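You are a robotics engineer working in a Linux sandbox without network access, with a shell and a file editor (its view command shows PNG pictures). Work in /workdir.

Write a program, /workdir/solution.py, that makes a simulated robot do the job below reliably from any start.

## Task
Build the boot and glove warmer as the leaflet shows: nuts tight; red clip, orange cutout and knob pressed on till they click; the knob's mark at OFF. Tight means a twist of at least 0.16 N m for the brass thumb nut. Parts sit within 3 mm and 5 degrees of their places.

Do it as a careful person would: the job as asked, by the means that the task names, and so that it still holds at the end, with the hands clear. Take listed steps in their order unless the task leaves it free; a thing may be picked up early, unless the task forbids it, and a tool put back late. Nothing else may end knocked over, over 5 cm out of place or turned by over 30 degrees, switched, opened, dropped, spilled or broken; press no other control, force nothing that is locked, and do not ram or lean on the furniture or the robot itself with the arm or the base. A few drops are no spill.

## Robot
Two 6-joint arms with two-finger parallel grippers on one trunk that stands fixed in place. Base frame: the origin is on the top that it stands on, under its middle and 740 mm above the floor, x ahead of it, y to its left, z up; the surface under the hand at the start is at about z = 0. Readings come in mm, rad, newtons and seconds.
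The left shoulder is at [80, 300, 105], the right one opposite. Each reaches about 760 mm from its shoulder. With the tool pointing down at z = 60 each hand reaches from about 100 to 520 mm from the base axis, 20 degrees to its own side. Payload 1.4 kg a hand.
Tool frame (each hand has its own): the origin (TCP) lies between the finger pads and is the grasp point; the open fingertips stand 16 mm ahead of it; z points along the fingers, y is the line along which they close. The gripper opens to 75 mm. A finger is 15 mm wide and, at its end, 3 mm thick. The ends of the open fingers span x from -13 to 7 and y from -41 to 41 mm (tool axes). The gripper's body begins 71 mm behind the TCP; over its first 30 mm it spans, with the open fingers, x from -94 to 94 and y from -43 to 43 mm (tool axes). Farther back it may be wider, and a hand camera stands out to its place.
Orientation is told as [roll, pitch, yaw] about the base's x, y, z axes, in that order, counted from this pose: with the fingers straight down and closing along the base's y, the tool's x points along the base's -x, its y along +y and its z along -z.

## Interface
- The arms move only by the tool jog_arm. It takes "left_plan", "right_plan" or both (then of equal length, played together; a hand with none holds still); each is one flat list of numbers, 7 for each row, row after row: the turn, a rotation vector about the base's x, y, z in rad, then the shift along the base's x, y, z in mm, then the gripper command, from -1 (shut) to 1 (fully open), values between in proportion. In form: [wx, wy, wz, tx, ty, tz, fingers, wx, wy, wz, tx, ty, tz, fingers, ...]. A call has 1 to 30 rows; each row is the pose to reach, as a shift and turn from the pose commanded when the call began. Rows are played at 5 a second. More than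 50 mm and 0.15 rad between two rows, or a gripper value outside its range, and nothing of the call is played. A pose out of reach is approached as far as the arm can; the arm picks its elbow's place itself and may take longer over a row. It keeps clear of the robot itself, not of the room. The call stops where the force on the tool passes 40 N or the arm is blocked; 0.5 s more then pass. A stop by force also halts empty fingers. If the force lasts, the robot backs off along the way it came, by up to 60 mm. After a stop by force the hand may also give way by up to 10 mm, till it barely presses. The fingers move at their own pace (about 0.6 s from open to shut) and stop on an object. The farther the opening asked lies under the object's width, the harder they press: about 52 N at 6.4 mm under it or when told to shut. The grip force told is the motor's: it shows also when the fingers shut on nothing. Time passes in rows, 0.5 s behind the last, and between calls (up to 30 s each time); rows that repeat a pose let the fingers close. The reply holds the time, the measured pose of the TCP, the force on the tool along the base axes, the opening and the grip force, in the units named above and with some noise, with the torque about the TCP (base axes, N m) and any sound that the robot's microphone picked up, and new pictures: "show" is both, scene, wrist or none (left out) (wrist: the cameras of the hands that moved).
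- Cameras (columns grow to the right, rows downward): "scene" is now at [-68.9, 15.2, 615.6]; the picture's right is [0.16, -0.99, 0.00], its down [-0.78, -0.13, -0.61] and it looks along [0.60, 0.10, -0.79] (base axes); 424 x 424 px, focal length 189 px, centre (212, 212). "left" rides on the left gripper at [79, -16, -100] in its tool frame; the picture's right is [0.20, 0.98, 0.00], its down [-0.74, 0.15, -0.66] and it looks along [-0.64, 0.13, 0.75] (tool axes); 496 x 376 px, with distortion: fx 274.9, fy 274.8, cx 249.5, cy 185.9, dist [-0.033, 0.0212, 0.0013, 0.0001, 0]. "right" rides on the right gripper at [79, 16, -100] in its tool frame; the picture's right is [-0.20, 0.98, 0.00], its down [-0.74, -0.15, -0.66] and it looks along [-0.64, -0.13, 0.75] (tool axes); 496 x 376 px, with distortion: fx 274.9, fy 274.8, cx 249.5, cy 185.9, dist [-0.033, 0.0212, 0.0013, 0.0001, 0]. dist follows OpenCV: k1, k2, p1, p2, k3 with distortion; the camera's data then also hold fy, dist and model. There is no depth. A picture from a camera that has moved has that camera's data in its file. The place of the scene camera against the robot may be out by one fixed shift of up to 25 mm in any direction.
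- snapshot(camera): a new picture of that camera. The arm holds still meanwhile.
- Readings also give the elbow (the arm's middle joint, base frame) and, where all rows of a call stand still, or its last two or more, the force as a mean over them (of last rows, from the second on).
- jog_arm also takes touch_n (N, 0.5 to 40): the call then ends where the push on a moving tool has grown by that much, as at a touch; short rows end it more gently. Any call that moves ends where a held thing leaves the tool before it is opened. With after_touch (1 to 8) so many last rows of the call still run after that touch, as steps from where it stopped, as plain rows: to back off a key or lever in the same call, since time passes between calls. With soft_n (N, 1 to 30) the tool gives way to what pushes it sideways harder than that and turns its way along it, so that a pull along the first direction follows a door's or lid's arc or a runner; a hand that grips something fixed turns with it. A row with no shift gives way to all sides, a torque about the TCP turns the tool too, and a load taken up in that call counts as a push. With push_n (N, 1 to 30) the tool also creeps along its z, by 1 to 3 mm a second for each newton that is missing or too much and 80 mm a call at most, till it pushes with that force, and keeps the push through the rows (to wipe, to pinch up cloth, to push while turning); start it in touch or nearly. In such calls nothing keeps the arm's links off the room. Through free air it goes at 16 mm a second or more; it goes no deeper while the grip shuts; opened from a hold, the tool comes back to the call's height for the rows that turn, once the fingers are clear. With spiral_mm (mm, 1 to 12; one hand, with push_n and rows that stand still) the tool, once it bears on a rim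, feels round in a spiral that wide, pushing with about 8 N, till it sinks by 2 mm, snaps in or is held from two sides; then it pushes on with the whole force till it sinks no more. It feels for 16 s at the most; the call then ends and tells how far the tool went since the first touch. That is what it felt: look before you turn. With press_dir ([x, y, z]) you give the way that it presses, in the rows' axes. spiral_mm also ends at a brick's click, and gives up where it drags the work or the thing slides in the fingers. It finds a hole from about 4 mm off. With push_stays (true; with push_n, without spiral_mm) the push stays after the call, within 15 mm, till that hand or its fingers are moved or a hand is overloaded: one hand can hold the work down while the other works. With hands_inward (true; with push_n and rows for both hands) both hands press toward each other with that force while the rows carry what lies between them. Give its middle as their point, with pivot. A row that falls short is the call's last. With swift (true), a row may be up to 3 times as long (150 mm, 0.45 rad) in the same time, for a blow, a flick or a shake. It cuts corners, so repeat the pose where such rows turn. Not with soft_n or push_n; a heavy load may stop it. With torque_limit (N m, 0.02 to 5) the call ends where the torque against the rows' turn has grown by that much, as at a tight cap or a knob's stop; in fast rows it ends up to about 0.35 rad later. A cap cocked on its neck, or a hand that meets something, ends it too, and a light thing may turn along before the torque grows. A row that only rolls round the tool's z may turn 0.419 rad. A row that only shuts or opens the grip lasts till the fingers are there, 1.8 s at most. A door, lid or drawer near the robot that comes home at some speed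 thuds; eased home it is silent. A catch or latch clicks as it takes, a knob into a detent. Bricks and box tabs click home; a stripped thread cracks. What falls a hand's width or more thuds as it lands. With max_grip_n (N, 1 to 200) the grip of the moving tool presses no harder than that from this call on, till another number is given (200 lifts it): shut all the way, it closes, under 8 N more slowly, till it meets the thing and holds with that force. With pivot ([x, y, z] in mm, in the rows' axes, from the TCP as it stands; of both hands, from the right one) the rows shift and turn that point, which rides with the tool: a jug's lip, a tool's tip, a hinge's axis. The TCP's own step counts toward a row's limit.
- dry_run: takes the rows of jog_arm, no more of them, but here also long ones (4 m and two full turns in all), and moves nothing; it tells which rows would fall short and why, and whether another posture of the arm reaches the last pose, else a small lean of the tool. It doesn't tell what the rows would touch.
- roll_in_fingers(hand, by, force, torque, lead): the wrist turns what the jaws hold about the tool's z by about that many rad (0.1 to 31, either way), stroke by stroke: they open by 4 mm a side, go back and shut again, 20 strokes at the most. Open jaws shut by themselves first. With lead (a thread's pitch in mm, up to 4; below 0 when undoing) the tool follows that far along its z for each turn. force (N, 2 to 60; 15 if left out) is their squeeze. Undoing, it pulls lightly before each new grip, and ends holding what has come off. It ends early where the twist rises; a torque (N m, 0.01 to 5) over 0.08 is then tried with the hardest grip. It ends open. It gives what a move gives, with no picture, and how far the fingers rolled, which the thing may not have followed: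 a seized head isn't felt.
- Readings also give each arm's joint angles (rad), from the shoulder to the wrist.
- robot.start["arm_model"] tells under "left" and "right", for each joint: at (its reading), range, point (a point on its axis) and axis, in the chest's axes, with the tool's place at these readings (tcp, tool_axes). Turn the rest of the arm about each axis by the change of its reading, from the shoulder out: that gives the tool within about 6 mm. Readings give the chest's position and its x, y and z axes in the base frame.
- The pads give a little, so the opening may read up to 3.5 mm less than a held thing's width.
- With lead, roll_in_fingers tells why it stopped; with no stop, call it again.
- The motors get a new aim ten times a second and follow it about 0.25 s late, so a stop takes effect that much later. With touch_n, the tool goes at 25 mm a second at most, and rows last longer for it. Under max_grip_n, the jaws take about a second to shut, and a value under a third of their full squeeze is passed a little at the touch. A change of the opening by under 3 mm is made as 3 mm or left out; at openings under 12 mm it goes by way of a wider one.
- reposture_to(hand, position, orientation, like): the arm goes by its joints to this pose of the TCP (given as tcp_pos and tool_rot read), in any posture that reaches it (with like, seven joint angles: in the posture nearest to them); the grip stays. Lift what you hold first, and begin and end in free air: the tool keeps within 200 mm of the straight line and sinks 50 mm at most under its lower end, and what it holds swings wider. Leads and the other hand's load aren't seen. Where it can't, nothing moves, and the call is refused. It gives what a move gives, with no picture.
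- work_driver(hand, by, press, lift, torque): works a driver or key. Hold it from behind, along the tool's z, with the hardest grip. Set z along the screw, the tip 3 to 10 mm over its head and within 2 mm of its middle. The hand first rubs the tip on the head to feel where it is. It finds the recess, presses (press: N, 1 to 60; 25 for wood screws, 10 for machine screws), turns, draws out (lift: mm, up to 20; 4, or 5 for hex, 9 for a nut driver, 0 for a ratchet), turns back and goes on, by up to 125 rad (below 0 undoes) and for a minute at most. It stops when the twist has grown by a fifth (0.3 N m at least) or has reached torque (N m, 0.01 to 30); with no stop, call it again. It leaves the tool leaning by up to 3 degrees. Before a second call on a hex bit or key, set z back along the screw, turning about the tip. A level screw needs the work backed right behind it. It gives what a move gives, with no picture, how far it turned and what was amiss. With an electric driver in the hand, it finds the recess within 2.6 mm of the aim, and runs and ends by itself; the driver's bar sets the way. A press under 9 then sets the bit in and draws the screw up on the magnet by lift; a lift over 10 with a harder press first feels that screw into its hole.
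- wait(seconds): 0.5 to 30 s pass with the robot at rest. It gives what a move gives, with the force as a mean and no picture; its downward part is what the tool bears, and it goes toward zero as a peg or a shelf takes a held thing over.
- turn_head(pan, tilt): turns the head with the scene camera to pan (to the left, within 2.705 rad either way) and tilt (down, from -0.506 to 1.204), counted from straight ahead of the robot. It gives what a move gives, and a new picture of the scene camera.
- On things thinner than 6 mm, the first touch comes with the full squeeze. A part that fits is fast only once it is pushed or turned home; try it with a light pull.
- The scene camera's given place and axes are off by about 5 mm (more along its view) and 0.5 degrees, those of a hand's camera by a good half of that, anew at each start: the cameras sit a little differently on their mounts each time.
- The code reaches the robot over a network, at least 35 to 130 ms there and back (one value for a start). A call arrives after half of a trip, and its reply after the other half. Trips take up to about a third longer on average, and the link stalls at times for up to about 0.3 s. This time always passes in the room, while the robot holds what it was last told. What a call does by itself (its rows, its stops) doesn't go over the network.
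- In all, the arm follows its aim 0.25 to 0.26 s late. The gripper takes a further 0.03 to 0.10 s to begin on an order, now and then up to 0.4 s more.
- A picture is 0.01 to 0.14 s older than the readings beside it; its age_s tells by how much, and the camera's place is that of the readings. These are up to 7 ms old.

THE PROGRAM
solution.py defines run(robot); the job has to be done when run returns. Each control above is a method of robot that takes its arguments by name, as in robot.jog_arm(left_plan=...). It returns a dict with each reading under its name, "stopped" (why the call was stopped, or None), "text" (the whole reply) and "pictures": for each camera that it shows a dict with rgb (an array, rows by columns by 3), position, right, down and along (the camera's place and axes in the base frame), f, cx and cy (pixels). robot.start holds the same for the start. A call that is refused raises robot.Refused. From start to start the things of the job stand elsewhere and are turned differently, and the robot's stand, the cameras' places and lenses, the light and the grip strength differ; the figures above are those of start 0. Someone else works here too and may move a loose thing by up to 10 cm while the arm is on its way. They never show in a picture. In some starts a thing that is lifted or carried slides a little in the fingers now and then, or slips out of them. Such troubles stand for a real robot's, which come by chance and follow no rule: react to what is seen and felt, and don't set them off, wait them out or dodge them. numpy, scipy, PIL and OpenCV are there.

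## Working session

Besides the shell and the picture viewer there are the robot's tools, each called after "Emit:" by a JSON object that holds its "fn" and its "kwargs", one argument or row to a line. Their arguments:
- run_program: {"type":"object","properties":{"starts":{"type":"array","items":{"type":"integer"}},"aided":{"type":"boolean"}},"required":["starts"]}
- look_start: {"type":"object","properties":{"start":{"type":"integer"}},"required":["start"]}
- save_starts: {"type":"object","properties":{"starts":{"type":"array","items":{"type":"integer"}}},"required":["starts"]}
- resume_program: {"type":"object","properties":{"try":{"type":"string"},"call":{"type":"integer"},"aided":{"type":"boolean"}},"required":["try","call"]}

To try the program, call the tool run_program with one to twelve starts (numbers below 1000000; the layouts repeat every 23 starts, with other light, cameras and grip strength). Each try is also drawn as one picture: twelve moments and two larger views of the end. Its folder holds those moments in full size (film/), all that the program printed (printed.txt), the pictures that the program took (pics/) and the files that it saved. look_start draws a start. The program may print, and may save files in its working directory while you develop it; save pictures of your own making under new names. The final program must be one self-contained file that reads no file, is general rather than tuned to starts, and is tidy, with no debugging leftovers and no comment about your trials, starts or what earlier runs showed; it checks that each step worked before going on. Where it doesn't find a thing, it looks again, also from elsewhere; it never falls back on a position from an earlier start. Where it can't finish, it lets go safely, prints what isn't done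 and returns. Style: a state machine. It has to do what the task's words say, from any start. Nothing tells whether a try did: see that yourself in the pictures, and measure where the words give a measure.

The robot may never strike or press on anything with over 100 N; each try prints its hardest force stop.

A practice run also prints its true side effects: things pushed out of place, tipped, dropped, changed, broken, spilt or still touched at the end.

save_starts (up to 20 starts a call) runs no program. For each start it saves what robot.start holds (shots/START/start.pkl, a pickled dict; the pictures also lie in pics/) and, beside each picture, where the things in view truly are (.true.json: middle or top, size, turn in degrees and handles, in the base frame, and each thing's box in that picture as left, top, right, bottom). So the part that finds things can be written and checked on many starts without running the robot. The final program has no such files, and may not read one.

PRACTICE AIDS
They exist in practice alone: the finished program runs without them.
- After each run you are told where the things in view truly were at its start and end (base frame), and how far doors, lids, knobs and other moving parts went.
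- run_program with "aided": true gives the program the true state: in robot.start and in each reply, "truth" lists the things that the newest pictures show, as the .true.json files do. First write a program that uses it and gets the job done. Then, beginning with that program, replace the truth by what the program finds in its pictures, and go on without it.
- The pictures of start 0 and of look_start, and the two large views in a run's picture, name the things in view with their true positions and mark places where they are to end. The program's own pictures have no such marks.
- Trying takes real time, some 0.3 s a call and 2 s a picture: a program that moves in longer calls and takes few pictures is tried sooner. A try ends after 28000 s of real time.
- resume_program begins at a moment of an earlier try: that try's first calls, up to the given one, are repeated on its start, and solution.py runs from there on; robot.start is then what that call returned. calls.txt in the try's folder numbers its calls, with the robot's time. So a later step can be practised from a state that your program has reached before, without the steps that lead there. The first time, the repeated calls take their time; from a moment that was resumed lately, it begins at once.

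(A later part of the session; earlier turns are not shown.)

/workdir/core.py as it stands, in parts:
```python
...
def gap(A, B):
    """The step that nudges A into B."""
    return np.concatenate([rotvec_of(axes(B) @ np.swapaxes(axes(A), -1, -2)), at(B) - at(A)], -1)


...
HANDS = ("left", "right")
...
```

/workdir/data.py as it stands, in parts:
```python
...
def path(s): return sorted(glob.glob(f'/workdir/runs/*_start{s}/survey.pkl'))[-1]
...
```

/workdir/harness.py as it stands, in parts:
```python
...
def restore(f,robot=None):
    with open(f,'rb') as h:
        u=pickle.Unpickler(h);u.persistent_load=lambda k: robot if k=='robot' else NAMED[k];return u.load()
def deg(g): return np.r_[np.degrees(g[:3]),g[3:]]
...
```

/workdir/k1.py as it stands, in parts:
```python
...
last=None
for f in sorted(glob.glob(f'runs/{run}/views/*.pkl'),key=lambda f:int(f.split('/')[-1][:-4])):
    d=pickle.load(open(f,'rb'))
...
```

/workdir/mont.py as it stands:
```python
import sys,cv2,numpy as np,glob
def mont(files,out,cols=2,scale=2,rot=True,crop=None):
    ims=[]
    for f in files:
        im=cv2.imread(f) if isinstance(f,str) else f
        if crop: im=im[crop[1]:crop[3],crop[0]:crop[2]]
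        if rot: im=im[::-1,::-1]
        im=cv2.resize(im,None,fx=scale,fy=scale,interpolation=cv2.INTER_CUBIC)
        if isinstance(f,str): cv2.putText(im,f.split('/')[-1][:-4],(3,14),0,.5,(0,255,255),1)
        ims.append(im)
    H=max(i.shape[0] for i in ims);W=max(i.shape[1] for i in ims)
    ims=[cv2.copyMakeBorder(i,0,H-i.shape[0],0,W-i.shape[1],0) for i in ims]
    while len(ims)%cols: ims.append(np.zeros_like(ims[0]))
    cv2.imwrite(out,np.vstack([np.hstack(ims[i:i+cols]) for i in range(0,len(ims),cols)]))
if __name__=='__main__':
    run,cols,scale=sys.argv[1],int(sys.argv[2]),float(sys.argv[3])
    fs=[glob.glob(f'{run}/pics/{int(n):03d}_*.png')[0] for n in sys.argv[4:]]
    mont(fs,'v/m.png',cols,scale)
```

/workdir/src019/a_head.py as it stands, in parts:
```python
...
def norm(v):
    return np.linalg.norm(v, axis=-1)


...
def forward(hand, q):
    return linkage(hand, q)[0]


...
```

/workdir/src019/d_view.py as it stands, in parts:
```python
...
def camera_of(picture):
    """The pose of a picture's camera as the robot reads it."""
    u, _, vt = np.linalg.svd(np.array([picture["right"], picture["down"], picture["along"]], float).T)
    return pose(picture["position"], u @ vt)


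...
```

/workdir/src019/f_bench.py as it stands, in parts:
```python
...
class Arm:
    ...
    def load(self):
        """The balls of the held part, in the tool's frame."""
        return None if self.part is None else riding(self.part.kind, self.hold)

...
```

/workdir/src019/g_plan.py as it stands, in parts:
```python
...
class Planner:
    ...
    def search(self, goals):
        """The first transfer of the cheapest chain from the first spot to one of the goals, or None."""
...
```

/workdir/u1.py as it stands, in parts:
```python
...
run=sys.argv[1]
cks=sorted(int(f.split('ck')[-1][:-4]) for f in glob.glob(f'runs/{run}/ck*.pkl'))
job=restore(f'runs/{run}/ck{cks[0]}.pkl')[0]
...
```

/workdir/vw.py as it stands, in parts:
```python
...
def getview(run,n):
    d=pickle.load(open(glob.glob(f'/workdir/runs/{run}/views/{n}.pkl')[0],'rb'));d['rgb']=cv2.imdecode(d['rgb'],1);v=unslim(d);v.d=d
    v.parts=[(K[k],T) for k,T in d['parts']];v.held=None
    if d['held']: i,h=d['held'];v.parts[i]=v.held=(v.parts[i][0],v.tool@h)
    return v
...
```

View /workdir/v/m.png

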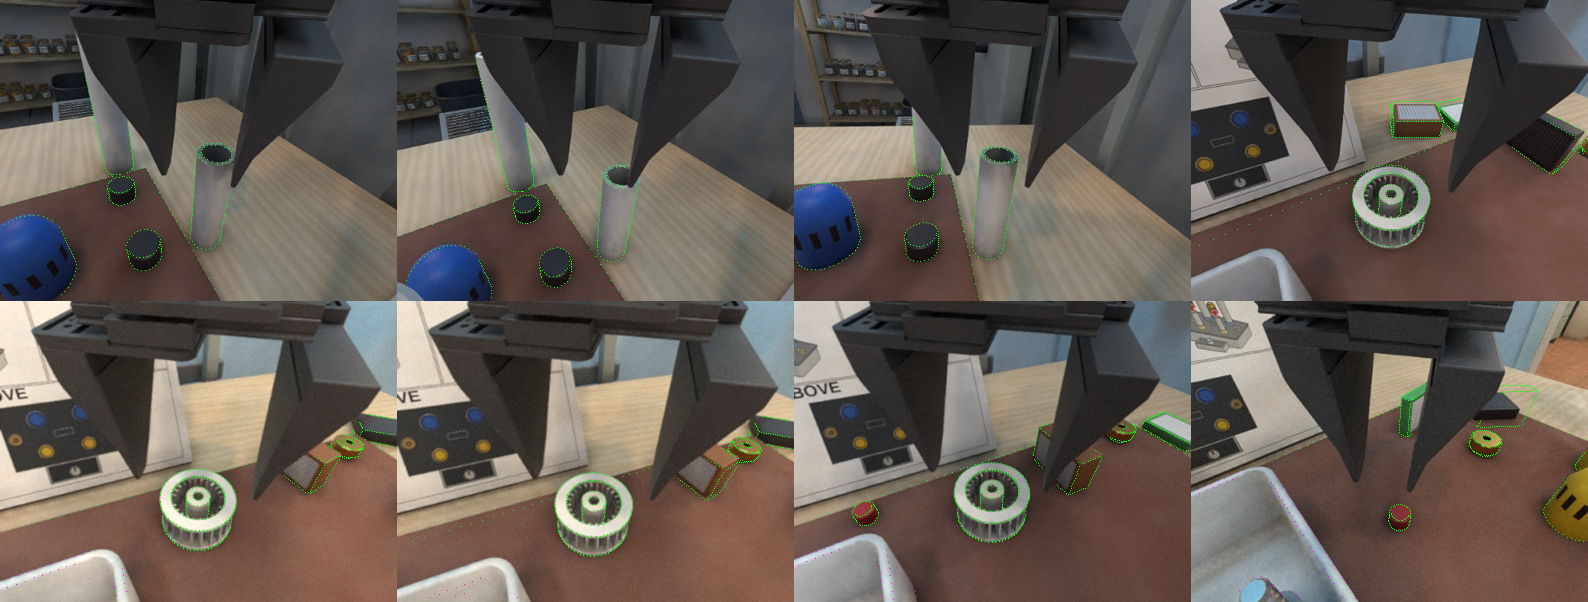

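```bash
cd /workdir && ls runs/019_start38/pics | sed -n '1,3p'; ls runs/019_start38/pics | grep -E "^(59[0-9]|695|611)"; sed -n '586,593p' runs/019_start38/calls.txt | cut -c1-200; cat > /tmp/q.py <<'E'
import sys;sys.path.insert(0,'/workdir')
from vw import *
from harness import restore,deg
import re,json
run='019_start38'
job=restore(f'runs/{run}/ck591.pkl')[0]
for n in (127,591,594,611,695):
    v=getview(run,n);arm=job.rig.arms[HANDS.index(v.hand)]
    for f in glob.glob(f'runs/{run}/pics/*{n:03d}_*.json'):
        j=json.load(open(f));print(n,f,{k:j[k] for k in j if k not in('dist','model')} if n==591 else '');print('   ',deg(gap(forward(v.hand,v.q)@arm.mount,camera_of(j))))
E
python3 /tmp/q.py
```

```text
000_left.json
000_left.png
000_right.json
592_left.json
592_left.png
695_left.json
695_left.png
586 1193.1 s jog_arm
587 1194.7 s jog_arm
588 1194.8 s snapshot
589 1199.7 s jog_arm
590 1200.7 s jog_arm
591 1200.7 s snapshot
592 1203.9 s jog_arm
593 1205.0 s jog_arm
695 runs/019_start38/pics/695_left.json 
    [-29.7 -41.4  68.8  87.9 -88.8 146.3]
```

```bash
cd /workdir && ls runs/019_start38/pics | wc -l; ls runs/019_start38/pics | tr '\n' ' ' | cut -c1-900; echo; cat runs/019_start38/pics/592_left.json; echo; head -3 runs/019_start38/calls.txt; grep -c snapshot runs/019_start38/calls.txt
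```

```text
422
000_left.json 000_left.png 000_right.json 000_right.png 000_scene.json 000_scene.png 010_left.json 010_left.png 012_left.json 012_left.png 016_left.json 016_left.png 019_left.json 019_left.png 021_left.json 021_left.png 025_left.json 025_left.png 028_left.json 028_left.png 030_left.json 030_left.png 033_left.json 033_left.png 035_left.json 035_left.png 038_left.json 038_left.png 042_left.json 042_left.png 045_left.json 045_left.png 047_left.json 047_left.png 051_left.json 051_left.png 054_left.json 054_left.png 059_right.json 059_right.png 062_right.json 062_right.png 064_right.json 064_right.png 067_right.json 067_right.png 069_right.json 069_right.png 073_right.json 073_right.png 077_right.json 077_right.png 081_right.json 081_right.png 084_right.json 084_right.png 089_right.json 089_right.png 094_right.json 094_right.png 097_right.json 097_right.png 102_right.json 102_right.png 105_ri

{"position": [334.5, 15.4, 219.5], "right": [-0.9961, -0.0448, -0.0762], "down": [-0.0803, 0.8196, 0.5673], "along": [0.0371, 0.5711, -0.82], "f": 274.9, "cx": 249.5, "cy": 185.9, "fy": 274.8, "dist": [-0.033, 0.0212, 0.0013, 0.0001, 0], "model": "radial", "age_s": 0.015}
1 1.2 s reposture_to
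2 3.2 s jog_arm
3 3.9 s reposture_to
208
```

```bash
cd /workdir && cat > /tmp/q.py <<'E'
import sys;sys.path.insert(0,'/workdir')
from vw import *
from harness import restore,deg
import re,json
for run in ('019_start38','019_start43','019_start41'):
    job=restore(sorted(glob.glob(f'runs/{run}/ck*.pkl'))[0])[0]
    ns=sorted(int(re.search(r'(\d+).pkl',f).group(1)) for f in glob.glob(f'runs/{run}/views/*.pkl'))
    fs=sorted((f for f in glob.glob(f'runs/{run}/pics/*.json') if '/000_' not in f),key=lambda f:int(re.search(r'/(\d+)_[lr]',f).group(1)))
    print(run,len(ns),len(fs));E=[]
    for n,f in zip(ns,fs):
        d=pickle.load(open(f'runs/{run}/views/{n}.pkl','rb'));arm=job.rig.arms[HANDS.index(d['hand'])];j=json.load(open(f))
        g=deg(gap(forward(d['hand'],d['q'])@arm.mount,camera_of(j)));E.append(norm(g[3:]))
        if norm(g[3:])>.8 or n in (591,127,131,252): print('  ',n,f[-16:],g,j['age_s'])
    print(np.percentile(E,[50,90,99]))
E
python3 /tmp/q.py
```

```text
019_start38 208 208
   8 cs/010_left.json [ 0.   0.1 -0.   0.7  0.4  0.4] 0.024
   10 cs/012_left.json [-0.   0.1  0.   0.6  0.   0.6] 0.041
   15 cs/019_left.json [ 0.   0.1  0.   0.5 -0.1  0.9] 0.022
   20 cs/025_left.json [-0.1  0.   0.   0.6  1.3  0.8] 0.026
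   22 cs/028_left.json [-0.2  0.1 -0.   0.4  1.   0.9] 0.045
   26 cs/033_left.json [-0.1  0.1  0.   0.7  0.7  0.3] 0.019
   30 cs/038_left.json [ 0.   0.1 -0.   0.6  0.2  0.7] 0.037
   33 cs/042_left.json [-0.1  0.   0.  -0.4  1.  -0.2] 0.025
   40 cs/051_left.json [-0.1  0.1  0.   0.7  1.4  0.4] 0.02
   42 cs/054_left.json [-0.1  0.1 -0.1  0.   0.8 -0.1] 0.03
   50 s/064_right.json [ 0.  -0.1 -0.1 -0.7  0.5  0.5] 0.032
   60 s/077_right.json [ 0.   0.1 -0.  -0.3 -0.8 -0.3] 0.031
   95 s/118_right.json [ 0.  -0.  -0.1 -0.4  0.7  0.2] 0.039
   105 cs/129_left.json [-0.   0.1  0.  -0.7  0.2  0.5] 0.022
   127 cs/154_left.json [ 0.  -0.   0.  -0.3 -0.3 -0. ] 0.033
   175 cs/207_left.json [-0.1  0.   0.  -0.4  1.   0.3] 0.032
   238 cs/275_left.json [-0.1  0.  -0.  -0.3  0.9  0. ] 0.04
   244 cs/281_left.json [-0.1  0.   0.  -0.5  1.1  0. ] 0.027
   252 cs/290_left.json [ 0.1 -0.  -0.  -0.1 -0.4  0.1] 0.039
   277 s/316_right.json [ 0.1 -0.   0.  -1.   0.1 -0.1] 0.04
   294 cs/334_left.json [ 0.  -0.   0.1  1.   0.1  0. ] 0.033
   323 cs/365_left.json [-0.1 -0.1  0.  -0.7  0.3  0.2] 0.019
   340 s/383_right.json [ 0.  -0.1  0.  -0.8  0.1 -0.3] 0.04
   353 s/396_right.json [ 0.  -0.   0.1 -0.7  0.  -0.4] 0.028
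   381 cs/425_left.json [-0.   0.1  0.1  1.   0.8  0.3] 0.015
   389 cs/434_left.json [-0.1  0.1  0.   0.5  1.   0.2] 0.039
   396 cs/441_left.json [-0.1  0.1  0.   0.5  0.9  0.2] 0.042
   403 cs/449_left.json [-0.   0.1 -0.   0.5  1.   0.2] 0.02
   410 cs/456_left.json [-0.1  0.1 -0.   0.6  0.8  0.2] 0.016
   417 cs/464_left.json [-0.1  0.2 -0.1  0.6  0.7 -0.1] 0.046
   424 cs/471_left.json [-0.1  0.1  0.   0.6  1.2  0.3] 0.022
   431 cs/478_left.json [-0.1  0.1  0.   0.7  1.   0.1] 0.017
   438 cs/486_left.json [-0.   0.1  0.   0.7  0.8 -0.1] 0.016
   445 cs/493_left.json [-0.1  0.1  0.   0.7  0.9  0.2] 0.04
   491 cs/541_left.json [-0.   0.1  0.1  0.9  0.8  0.2] 0.037
   498 cs/548_left.json [-0.   0.1 -0.   0.9  0.   0. ] 0.029
   519 cs/570_left.json [-0.   0.1  0.   0.8  0.4  0.5] 0.031
   526 cs/578_left.json [0.  0.1 0.  0.8 0.4 0.2] 0.018
   540 cs/592_left.json [-0.   0.1  0.   0.8  0.5  0.1] 0.015
   591 cs/645_left.json [0.1 0.1 0.1 0.9 0.1 0.2] 0.021
   594 cs/648_left.json [-0.   0.1 -0.   0.7  0.6  0.3] 0.031
   606 cs/660_left.json [-0.1  0.1  0.   1.2  0.8  0.4] 0.036
   608 cs/662_left.json [-0.   0.1  0.   0.9  1.1  0.3] 0.018
   611 cs/665_left.json [ 0.   0.   0.   0.9  0.4 -0.2] 0.033
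   614 cs/669_left.json [-0.1  0.   0.1  1.1  0.7  0.7] 0.029
   617 cs/672_left.json [-0.1 -0.   0.  -0.2  0.9 -0.4] 0.043
   622 cs/677_left.json [ 0.   0.1  0.1  0.8  0.1 -0. ] 0.024
   625 cs/680_left.json [-0.1  0.1  0.1  0.7  1.3  0.8] 0.019
   627 cs/682_left.json [-0.1  0.   0.   0.8  0.5  0.5] 0.022
   638 cs/693_left.json [-0.1  0.1 -0.1  0.8  0.7  0.2] 0.035
   640 cs/695_left.json [-0.   0.1  0.   0.7  0.9  0.2] 0.036
   646 cs/701_left.json [-0.1  0.1 -0.   1.1  0.6  0.4] 0.039
   649 cs/704_left.json [-0.  -0.  -0.1 -0.1  0.6 -0.6] 0.042
   654 cs/710_left.json [0.  0.  0.1 0.8 0.2 0.2] 0.037
   657 cs/713_left.json [-0.1  0.  -0.   0.5  1.4  0.2] 0.029
   659 cs/715_left.json [ 0.1  0.1  0.   0.7 -0.1  0.5] 0.024
   661 cs/717_left.json [-0.  -0.1 -0.1 -0.4  0.8 -0.1] 0.026
   664 cs/720_left.json [-0.1  0.   0.   0.8  0.4  0.2] 0.039
   671 cs/727_left.json [-0.  -0.1 -0.1 -0.5  0.9 -0.3] 0.023
   680 cs/736_left.json [-0.1  0.1 -0.   0.5  0.9  0.4] 0.018
   682 cs/738_left.json [-0.1  0.1  0.   0.6  0.6  0.6] 0.023
   685 cs/741_left.json [ 0.1  0.1  0.1  0.8  0.5 -0. ] 0.015
   688 cs/745_left.json [-0.   0.1 -0.   0.6  0.4  0.4] 0.038
   695 cs/752_left.json [ 0.1  0.   0.   0.8 -0.2 -0.1] 0.024
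   698 cs/755_left.json [0.  0.1 0.  0.8 0.7 0.6] 0.035
   702 cs/759_left.json [-0.1  0.1  0.1  0.8  0.7  0.9] 0.025
   705 cs/762_left.json [ 0.   0.1  0.1  0.9  0.1 -0.2] 0.015
   720 cs/777_left.json [-0.   0.1 -0.1  0.9  0.6  0.3] 0.043
   754 cs/812_left.json [-0.   0.  -0.   0.8 -0.3  0.4] 0.037
   781 cs/840_left.json [0.  0.1 0.1 0.9 0.3 0. ] 0.029
   788 cs/847_left.json [-0.   0.1  0.1  0.7 -0.1  0.4] 0.032
   833 cs/893_left.json [ 0.1 -0.   0.1 -0.1 -0.8  0.4] 0.018
   841 cs/901_left.json [-0.1 -0.1  0.1 -1.   0.1  0.1] 0.042
   893 cs/954_left.json [-0.   0.1  0.1  0.8 -0.1  0.1] 0.037
[0.7 1.1 1.6]
019_start43 152 152
   11 cs/014_left.json [0.1 0.  0.  0.  0.9 0.2] 0.104
   18 cs/023_left.json [-0.   0.1  0.   0.2  0.9  0.4] 0.117
   21 cs/027_left.json [ 0.1  0.1 -0.   0.8  0.7  0.3] 0.114
   23 cs/030_left.json [0.1 0.  0.  0.7 0.3 0.5] 0.107
   40 cs/052_left.json [ 0.   0.  -0.   0.1  1.1  0.3] 0.102
   43 cs/056_left.json [ 0.1 -0.   0.1  0.5  0.6  0.2] 0.1
   59 s/076_right.json [ 0.1  0.1 -0.1  0.6 -0.5  0.5] 0.096
   67 s/086_right.json [ 0.  -0.   0.   0.4 -0.7  0.3] 0.115
   100 s/123_right.json [ 0.   0.  -0.  -0.4  0.8  0.7] 0.107
   131 cs/158_left.json [-0.   0.   0.  -0.1  0.2 -0.2] 0.111
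   258 cs/295_left.json [ 0.  -0.  -0.1 -0.5  0.6  0.2] 0.119
   285 cs/324_left.json [ 0.  -0.   0.1  0.7  0.   0.5] 0.122
   299 cs/338_left.json [0.  0.  0.  0.1 1.  0.2] 0.113
   305 cs/345_left.json [-0.1 -0.  -0.  -0.4  0.9  0.6] 0.099
   323 cs/364_left.json [ 0.  -0.   0.  -0.2  0.7  0.4] 0.108
   364 cs/407_left.json [0.1 0.  0.  0.8 0.6 0.3] 0.129
   371 cs/415_left.json [0.1 0.1 0.  0.8 0.5 0.3] 0.113
   378 cs/422_left.json [ 0.1  0.  -0.   1.   0.1  0.3] 0.109
   385 cs/430_left.json [ 0.  -0.   0.   0.5  0.6  0.3] 0.125
   392 cs/437_left.json [-0.  -0.  -0.1  0.7  0.3  0.2] 0.108
   399 cs/444_left.json [ 0.1 -0.  -0.1  0.6  0.5  0.4] 0.125
   406 cs/452_left.json [ 0.   0.  -0.   0.8  0.8 -0. ] 0.118
   478 cs/527_left.json [ 0.1  0.   0.   0.8 -0.1  0.2] 0.103
   523 cs/574_left.json [ 0.1  0.1 -0.1  0.7  0.8  0.7] 0.126
   615 cs/669_left.json [-0.   0.  -0.1  0.3  0.7 -0.5] 0.124
   623 cs/677_left.json [ 0.   0.  -0.   0.4  0.9  0.5] 0.097
   626 cs/680_left.json [-0.   0.1  0.1  0.8  0.8  0.4] 0.123
   641 cs/696_left.json [-0.   0.1 -0.   0.7  1.   0.1] 0.115
   679 cs/735_left.json [ 0.  -0.   0.   0.2  0.7  0.6] 0.124
   682 cs/738_left.json [0.  0.1 0.  0.5 0.7 0.4] 0.1
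   695 cs/751_left.json [0.  0.1 0.  0.7 0.9 0.6] 0.097
   730 cs/787_left.json [-0.   0.1 -0.1  0.4  0.7  0.2] 0.113
[0.5 1.  1.2]
019_start41 214 214
   8 cs/010_left.json [-0.   0.1  0.   0.6 -0.8  0.2] 0.036
   10 cs/012_left.json [ 0.   0.   0.1 -0.2 -1.   0.1] 0.039
   13 cs/016_left.json [-0.1  0.1 -0.   0.8  1.3 -0.5] 0.039
   17 cs/021_left.json [-0.   0.1 -0.  -0.4  0.8  0.1] 0.028
   20 cs/025_left.json [-0.   0.   0.   1.4  0.1  0.3] 0.046
   22 cs/027_left.json [ 0.1 -0.2 -0.   1.9 -0.1  0.2] 0.035
   24 cs/030_left.json [ 0.1  0.1 -0.1  0.7 -0.4 -0. ] 0.038
   26 cs/033_left.json [ 0.   0.  -0.   1.  -0.7  0.4] 0.043
   28 cs/035_left.json [-0.   0.1  0.   1.3  0.6 -0.2] 0.028
   33 cs/042_left.json [-0.   0.1  0.   1.1  1.  -0.1] 0.014
   36 cs/046_left.json [-0.   0.1 -0.   0.5 -0.6  0.1] 0.019
   39 cs/050_left.json [-0.   0.  -0.   0.3  1.2  0.1] 0.042
   42 cs/054_left.json [ 0.   0.1 -0.1  1.1 -0.3  0.3] 0.016
   44 cs/057_left.json [0.  0.1 0.  1.4 0.7 0.1] 0.024
   100 s/124_right.json [-0.1  0.   0.   0.5  0.2  0.7] 0.02
   107 cs/132_left.json [-0.   0.   0.   0.4 -0.8  0.4] 0.043
   109 cs/135_left.json [-0.1  0.  -0.  -0.1  0.9 -0.3] 0.017
   111 cs/137_left.json [-0.1  0.  -0.   0.3  0.7 -0.7] 0.046
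   127 s/155_right.json [-0.   0.2  0.  -0.2  0.4  0.1] 0.029
   137 s/166_right.json [ 0.  -0.1  0.  -0.8  0.1 -0.4] 0.043
   150 s/180_right.json [-0.   0.   0.1  0.8 -0.3  0.8] 0.032
   154 cs/185_left.json [-0.1  0.   0.  -0.6  0.7 -0.4] 0.035
   160 cs/191_left.json [-0.1  0.1 -0.  -0.4  0.8 -0.4] 0.046
   191 cs/225_left.json [-0.1  0.   0.  -0.3  1.  -0.6] 0.035
   214 s/250_right.json [ 0.   0.   0.1 -0.1  1.   0.6] 0.033
   223 s/259_right.json [-0.   0.   0.1  0.4  0.6  0.5] 0.03
   235 cs/272_left.json [-0.   0.1 -0.   0.3  1.1 -0.3] 0.023
   249 cs/287_left.json [-0.   0.1  0.  -0.4  0.7  0.3] 0.045
   252 cs/290_left.json [-0.   0.  -0.  -0.3  0.6 -0.2] 0.027
   326 s/369_right.json [ 0.  -0.  -0.  -0.7  1.   0.5] 0.037
   329 s/372_right.json [-0.  -0.   0.  -0.4  0.7  0.6] 0.022
   340 s/383_right.json [-0.  -0.   0.1 -0.1  1.2  0.4] 0.036
   349 cs/393_left.json [ 0.   0.  -0.1  0.   0.8  0.2] 0.02
   351 cs/395_left.json [-0.   0.  -0.  -0.2  0.9 -0.1] 0.04
   354 cs/398_left.json [-0.1  0.1  0.1 -0.   1.4 -0.1] 0.022
   365 cs/410_left.json [-0.   0.   0.1 -0.3  0.9  0.1] 0.016
   384 cs/430_left.json [-0.  -0.1  0.  -0.6 -0.1 -0.5] 0.029
   392 cs/438_left.json [-0.   0.   0.   0.4  1.   0.2] 0.023
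   395 cs/441_left.json [-0.1  0.   0.   0.6  1.3 -0.1] 0.028
   409 cs/456_left.json [-0.1  0.   0.   0.2  1.  -0.4] 0.041
   418 cs/465_left.json [-0.1  0.1 -0.1 -0.2  0.6 -0.7] 0.023
   423 cs/470_left.json [ 0.  -0.   0.   0.  -0.5 -0.7] 0.029
   435 cs/483_left.json [-0.   0.1 -0.   1.3 -0.1 -0. ] 0.025
   443 cs/491_left.json [-0.   0.1 -0.   1.  -0.1 -0.2] 0.037
   450 cs/498_left.json [ 0.   0.1 -0.   1.2 -0.4 -0. ] 0.042
   457 cs/506_left.json [-0.   0.   0.   1.  -0.3 -0.1] 0.027
   464 cs/513_left.json [-0.   0.1 -0.   1.1 -0.3 -0.1] 0.03
   471 cs/521_left.json [ 0.   0.2  0.   1.3 -0.  -0.3] 0.023
   478 cs/528_left.json [ 0.   0.1  0.   0.7 -0.3 -0.5] 0.034
   485 cs/535_left.json [ 0.   0.1 -0.1  0.8 -0.3 -0.1] 0.038
   492 cs/543_left.json [ 0.   0.1  0.   1.  -0.3 -0.2] 0.046
   499 cs/550_left.json [-0.   0.1 -0.   1.  -0.4 -0.2] 0.044
   510 cs/561_left.json [-0.1  0.   0.   0.1  1.2 -0.2] 0.024
   538 s/590_right.json [ 0.   0.   0.2 -0.9  0.3 -0. ] 0.025
   549 s/602_right.json [-0.1  0.1  0.  -0.8  0.3 -0.3] 0.016
   594 s/648_right.json [-0.1  0.   0.  -0.9  0.3  0.2] 0.015
   599 s/653_right.json [-0.1  0.1  0.  -0.8 -0.3  0. ] 0.043
   609 s/663_right.json [-0.1  0.   0.  -0.9  0.2 -0.2] 0.02
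   629 s/684_right.json [-0.1  0.1  0.  -0.8 -0.1 -0.3] 0.033
   634 s/689_right.json [-0.1  0.1  0.  -0.8  0.  -0.1] 0.046
   649 s/704_right.json [-0.1  0.1  0.  -0.9 -0.2 -0.1] 0.035
   664 s/720_right.json [-0.1  0.1  0.  -0.9  0.2 -0.3] 0.04
   669 s/725_right.json [-0.   0.   0.1 -0.9  0.1  0.1] 0.036
   694 s/751_right.json [-0.1  0.1  0.1 -0.7 -0.  -0.5] 0.018
   704 s/761_right.json [-0.1  0.   0.  -0.8  0.1  0. ] 0.026
   719 s/776_right.json [-0.   0.1  0.1 -0.8 -0.2  0.1] 0.024
   724 s/781_right.json [-0.1 -0.   0.1 -0.9  0.1 -0.1] 0.022
   734 s/792_right.json [-0.1  0.   0.  -1.   0.1 -0.2] 0.041
   764 s/822_right.json [-0.1  0.   0.  -0.8 -0.2 -0.1] 0.015
   769 s/827_right.json [-0.1  0.1  0.  -0.8  0.4 -0.1] 0.039
   797 cs/856_left.json [-0.   0.1 -0.   0.4 -0.6 -0.4] 0.02
   803 cs/862_left.json [-0.   0.  -0.   0.7 -0.3 -0.3] 0.037
   855 cs/915_left.json [ 0.  -0.   0.   0.6 -0.4 -0.6] 0.036
   881 cs/942_left.json [-0.1 -0.1  0.  -0.4  0.3 -0.6] 0.036
   916 cs/977_left.json [-0.1 -0.  -0.  -0.2  0.5 -0.6] 0.037
   952 /1014_right.json [-0.1  0.   0.1  0.4  0.8  0.5] 0.015
[0.7 1.1 1.5]
```

```bash
cd /workdir && wc -l src/*.py && cat src/h_rig.py && cat build.py ed.py wrap.py
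```

```text
   178 src/a_head.py
    47 src/a_hue.py
   233 src/b_solid.py
   240 src/c_models.py
   330 src/d_view.py
   333 src/e_detect.py
   218 src/f_bench.py
   204 src/g_plan.py
   197 src/h_rig.py
   415 src/j_hands.py
   277 src/k_job.py
  2672 total


# ---------------------------------------------------------------- driving the robot

class Setback(Exception):
    """Something didn't go as planned; the state machine looks again and decides anew."""


class Stop(Setback):
    """The robot ended a move early."""


SHAKE = np.array([0.7, 1, -1, 1, 1, 1])
FRICTION = np.array([5, 10, 10, 10, 9, 9]) * 1e-3


def shaking(amplitudes):
    """Offsets of the joints' aim that change sign from row to row and so break the joints' friction."""
    return np.outer(amplitudes * (-1) ** np.arange(len(amplitudes)), SHAKE)


class Rig:
    """The robot's calls, in joint angles and in the board's frame."""

    def __init__(self, robot):
        self.robot, self.rng = robot, np.random.default_rng(0)
        self.arms = [Arm(hand, robot.start) for hand in HANDS]
        self.cal = self.bench = None
        self.heard = ""

    def anchor(self, board):
        """Sets up the board's frame from its rough pose in the base frame."""
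        self.cal = Calibration({arm.hand: arm.mount for arm in self.arms}, board)
        self.bench = Bench(self.cal, self.arms)
        for arm in self.arms:
            arm.cal = self.cal

    @property
    def clicked(self):
        return "snap" in self.heard or "click" in self.heard

    def take(self, reply):
        for arm in self.arms:
            arm.read(reply)
        self.heard += reply["text"]
        return reply

    def jog(self, arm, rows, **options):
        """Plays rows of joint angles, with more rows put in where two lie too far apart."""
        rows = list(np.clip(rows, JOINT_MIN - 0.03, JOINT_MAX + 0.03))
        longest = np.array([0.148, 49.0]) * (3 if options.get("swift") else 1)
        while rows:
            steps = gap(forward(arm.hand, arm.aim), forward(arm.hand, np.array(rows[:30])))
            count = np.argmax(np.r_[norm(steps[:, :3]) > 2.6, True][1:]) + 1
            strides = norm(np.diff(steps[:count], axis=0, prepend=np.zeros((1, 6))).reshape(-1, 2, 3))
            if (strides > longest).any():
                k = (strides > longest).any(1).argmax()
                rows.insert(k, (rows[k] + (rows[k - 1] if k else arm.aim)) / 2)
                continue
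            plan = np.c_[steps[:count], np.full(count, 2 * arm.asked / WIDEST - 1)]
            reply = self.take(self.robot.jog_arm(**{f"{arm.hand}_plan": plan.ravel().tolist()}, **options))
            trace(arm, np.array(rows[:count]), options)  #DEV
            arm.aim, rows = rows[count - 1], rows[count:]
            if reply["stopped"] or "out of reach" in reply["text"]:
                dbg('STOP', remarks(reply), arm.aim, arm.q)  #DEV
                if not reply["stopped"]:
                    arm.barred.append(arm.q)
                arm.aim, arm.adrift = arm.q, True
                raise Stop(f"the {arm.hand} arm was stopped: {reply['stopped'] or 'out of reach'}")

    def resync(self, arm):
        """Makes the commanded pose known again, which a stop or a call of the robot's own leaves in doubt."""
        tool = forward(arm.hand, arm.aim)
        turned = Rotation.from_matrix(axes(tool) @ DOWN).as_euler("xyz")
        with suppress(self.robot.Refused):
            self.take(self.robot.reposture_to(hand=arm.hand, position=at(tool).tolist(), orientation=turned.tolist()))
            arm.adrift = False

    @staticmethod
    def paced(arm, path, pace):
        """Rows along a finely sampled path that start and end gently, about pace mm apart at the fastest."""
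        steps = gap(forward(arm.hand, path[:-1]), forward(arm.hand, path[1:]))
        way = np.r_[0, np.cumsum(np.maximum(norm(steps[:, 3:]) / pace, norm(steps[:, :3]) / min(0.13, pace / 250)))]
        count = int(np.ceil(way[-1] + min(1.0, way[-1])))
        speeds = np.minimum(1, 0.5 + np.minimum(np.arange(count), np.arange(count)[::-1]))
        marks = way[-1] * np.cumsum(speeds) / max(speeds.sum(), 1e-9)
        return np.array([np.interp(marks, way, column) for column in path.T]).T if count else path[-1:]

    def travel(self, arm, goal, pace=42.0):
        """Goes through free air to these joint angles."""
        if arm.adrift:
            self.resync(arm)
        things, unseen = self.bench.obstacles(arm), [(self.bench.unseen, HERE)]
        if self.bench.unseen and arm.room(np.array([arm.aim, goal]), unseen, 1).min() > 0:
            things += unseen
        route = Router(arm, things, self.rng).route(arm.aim, goal)
        if route is None:
            raise Setback(f"no free way for the {arm.hand} arm")
        legs = zip([arm.aim] + route, route)
        self.jog(arm, np.vstack([self.paced(arm, np.linspace(a, b, 30), pace) for a, b in legs] + [goal]))

    def rise(self, arm):
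        """Lifts a hand from its start, high above all that may stand on the table."""
        start = forward(arm.hand, arm.aim)
        outward = unit((at(start) - base_of(arm.hand)) * [1, 1, 0])
        first = np.r_[np.cross(outward, Z) * rad(20), 85 * Z - 10 * outward]
        second = np.r_[np.cross(outward, Z) * rad(30), (235 - at(start)[2]) * Z - 70 * outward]
        path = nudged(start, np.vstack([np.linspace(0 * first, first, 12), np.linspace(first, second, 12)]))
        self.resync(arm)
        self.jog(arm, self.paced(arm, inverse(arm.hand, path), 30))

    def park(self, arm):
        rest = np.array([0.6 * SIDE[arm.hand], -0.6, 1.6, 1.4, 0, 0])
        if np.abs(arm.aim - rest).max() > 0.05:
            self.travel(arm, rest)

    def make_room(self, arm):
        """Parks the other arm."""
        self.park(self.arms[1 - self.arms.index(arm)])

    def grip(self, arm, opening, force=200):
        if abs(opening - arm.asked) > 1:
            arm.asked = opening
            self.jog(arm, arm.aim[None], max_grip_n=force)

    def glide(self, arm, *tools, pace=14.0):
        """Goes straight from one pose of the tool to the next, as far as the joints allow."""
        tools = [arm.tool_at(arm.q), *tools]
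        path = arm.joints(np.concatenate([nudged(a, np.linspace(0, 1, 20)[:, None] * gap(a, b))
                                          for a, b in zip(tools, tools[1:])]))
        reached = np.r_[leeway(path) > min(0, leeway(path[0]) - 0.005), False].argmin()
        self.follow(arm, self.paced(arm, path[:max(2, reached)], pace))

    def trim(self, arm, tool):
        """Makes up for what the joints have fallen short of a pose of the tool."""
        for _ in range(2):
            if norm(at(tool) - at(arm.tool)) > 1.2:
                miss, lag = arm.joints(tool) - arm.joints(arm.tool), arm.aim - arm.q
                turning = (miss * arm.drift < 0) & (np.abs(miss) > 0.002)
                lag = np.where(turning, arm.bias + 0.8 * FRICTION * np.sign(miss), lag)
                self.jog(arm, [arm.q + np.clip(miss + lag, -0.03, 0.03)] * 2)
            dbg('  trim', deg(gap(arm.tool, tool)))  #DEV

    def follow(self, arm, rows, extra=0.0, **options):
        """Plays rows, aiming ahead by what friction holds each joint back."""
        if arm.adrift:
            self.resync(arm)
        rows = np.vstack([rows, rows[-1]])
        before = np.vstack([[arm.q] * 3, rows])[:len(rows)]
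        self.jog(arm, rows + FRICTION * np.tanh((rows - before) / 0.004) + arm.bias + extra, **options)

    def settle(self, arm, tool):
        """Shakes the arm to rest at a nearby pose of the tool."""
        goal = arm.joints(tool)
        self.jog(arm, goal + arm.bias + shaking(np.r_[np.linspace(0.03, 0.005, 12), 0]))
        arm.drift = np.zeros(6)
        arm.bias = np.clip(arm.bias + 0.3 * (goal - arm.q), -0.02, 0.02)

    def look(self, arm, learn=True):
        """Takes a picture with a hand's camera and learns from the fixtures in it. Gives the view, truly placed."""
        picture = self.robot.snapshot(camera=arm.hand)["pictures"][arm.hand]
        tool = arm.tool
        view = View(picture, tool @ self.cal.mount(arm.hand), arm.hand, arm.q, arm.drift, tool, arm.opening)
        others = [(part.kind.solid, tool @ arm.hold if part is arm.part else part.T) for part in self.bench.parts]
        view.sighting = fit = self.cal.sight(view, [(CASE, self.bench.case), (BOARD, HERE)], others)
        if fit.support > 0.5 and fit.count > (200 if self.cal.slack(view) > 4 else 40):
            if learn:
                self.cal.learn(view, fit)
            view.camera = fit.T if fit.count > 200 else self.cal.camera(arm.hand, arm.q, arm.drift)
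        keep(view, self)  #DEV
        return view


# ---------------------------------------------------------------- choosing where to look from

def viewpoints(arm, rng, count):
    """Random joint angles at which the hand is well over the table and its camera looks down."""
    q = rng.uniform([-1.7, -0.9, 0.6, -0.6, -0.7, -1.95], [1.7, 1.0, 2.4, 1.48, 0.7, 1.95], (4 * count, 6))
    tool = forward(arm.hand, q)
    q = q[(tool[:, 2, 3] > 90) & (tool[:, 2, 3] < 380) & (tool[:, 2, 2] < -0.45)][:count]
    ahead = at(forward(arm.hand, q)) - base_of(arm.hand)
    return q[(ahead[:, 0] > 20) & (norm(ahead[:, :2]) > 130)]


def sight_quality(arm, q, points, blockers=()):
    """How well each point shows from each set of joint angles, from 0 to 1."""
    cameras = arm.cal.camera(arm.hand, q)
    local = carry(inv(cameras), points)
    pixels = arm.lens.project(local)
    spots = np.clip(pixels, 0, arm.lens.size - 1).astype(int) // 2
    seen = arm.lens.framed(pixels, 12) & arm.lens.open_to_view[spots[..., 1], spots[..., 0]]
    sight = at(cameras)[:, None] - points + 1e-7
    for solid, T in blockers:
        rays, starts = sight[seen] @ axes(T), np.broadcast_to(carry(inv(T), points), sight.shape)[seen]
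        seen[seen] = ~np.any([piece.entry(starts, rays, 1.0) < 1 for piece in solid.bulk], 0)
    distance = norm(sight)
    return seen * np.clip((750 - distance) / 400, 0, 1) * np.clip(sight[..., 2] / distance / 0.35 - 1, 0, 1)
import glob,sys
src=''.join(open(f).read() for f in sorted(glob.glob('/workdir/src/*.py')))
open('/workdir/core.py','w').write(src+'\n\ndef dbg(*a): pass\ndef keep(*a): pass\ndef trace(*a): pass\n')
if len(sys.argv)>1 and sys.argv[1]=='final':
    open('/workdir/solution.py','w').write(''.join(l for l in src.splitlines(True) if not l.rstrip().endswith('#DEV')))
def sub(f,a,b,n=1):
    f='/workdir/src/'+f if not f.startswith('/') else f
    s=open(f).read(); assert a in s,(f,a); open(f,'w').write(s.replace(a,b) if n==0 else s.replace(a,b,n))
import sys,os
os.environ['OPENBLAS_NUM_THREADS']='1'
sys.path.insert(0,'/workdir')
from harness import *
def run(robot):
    job,state=session(robot,skip=True)
    drive(job,state)
```

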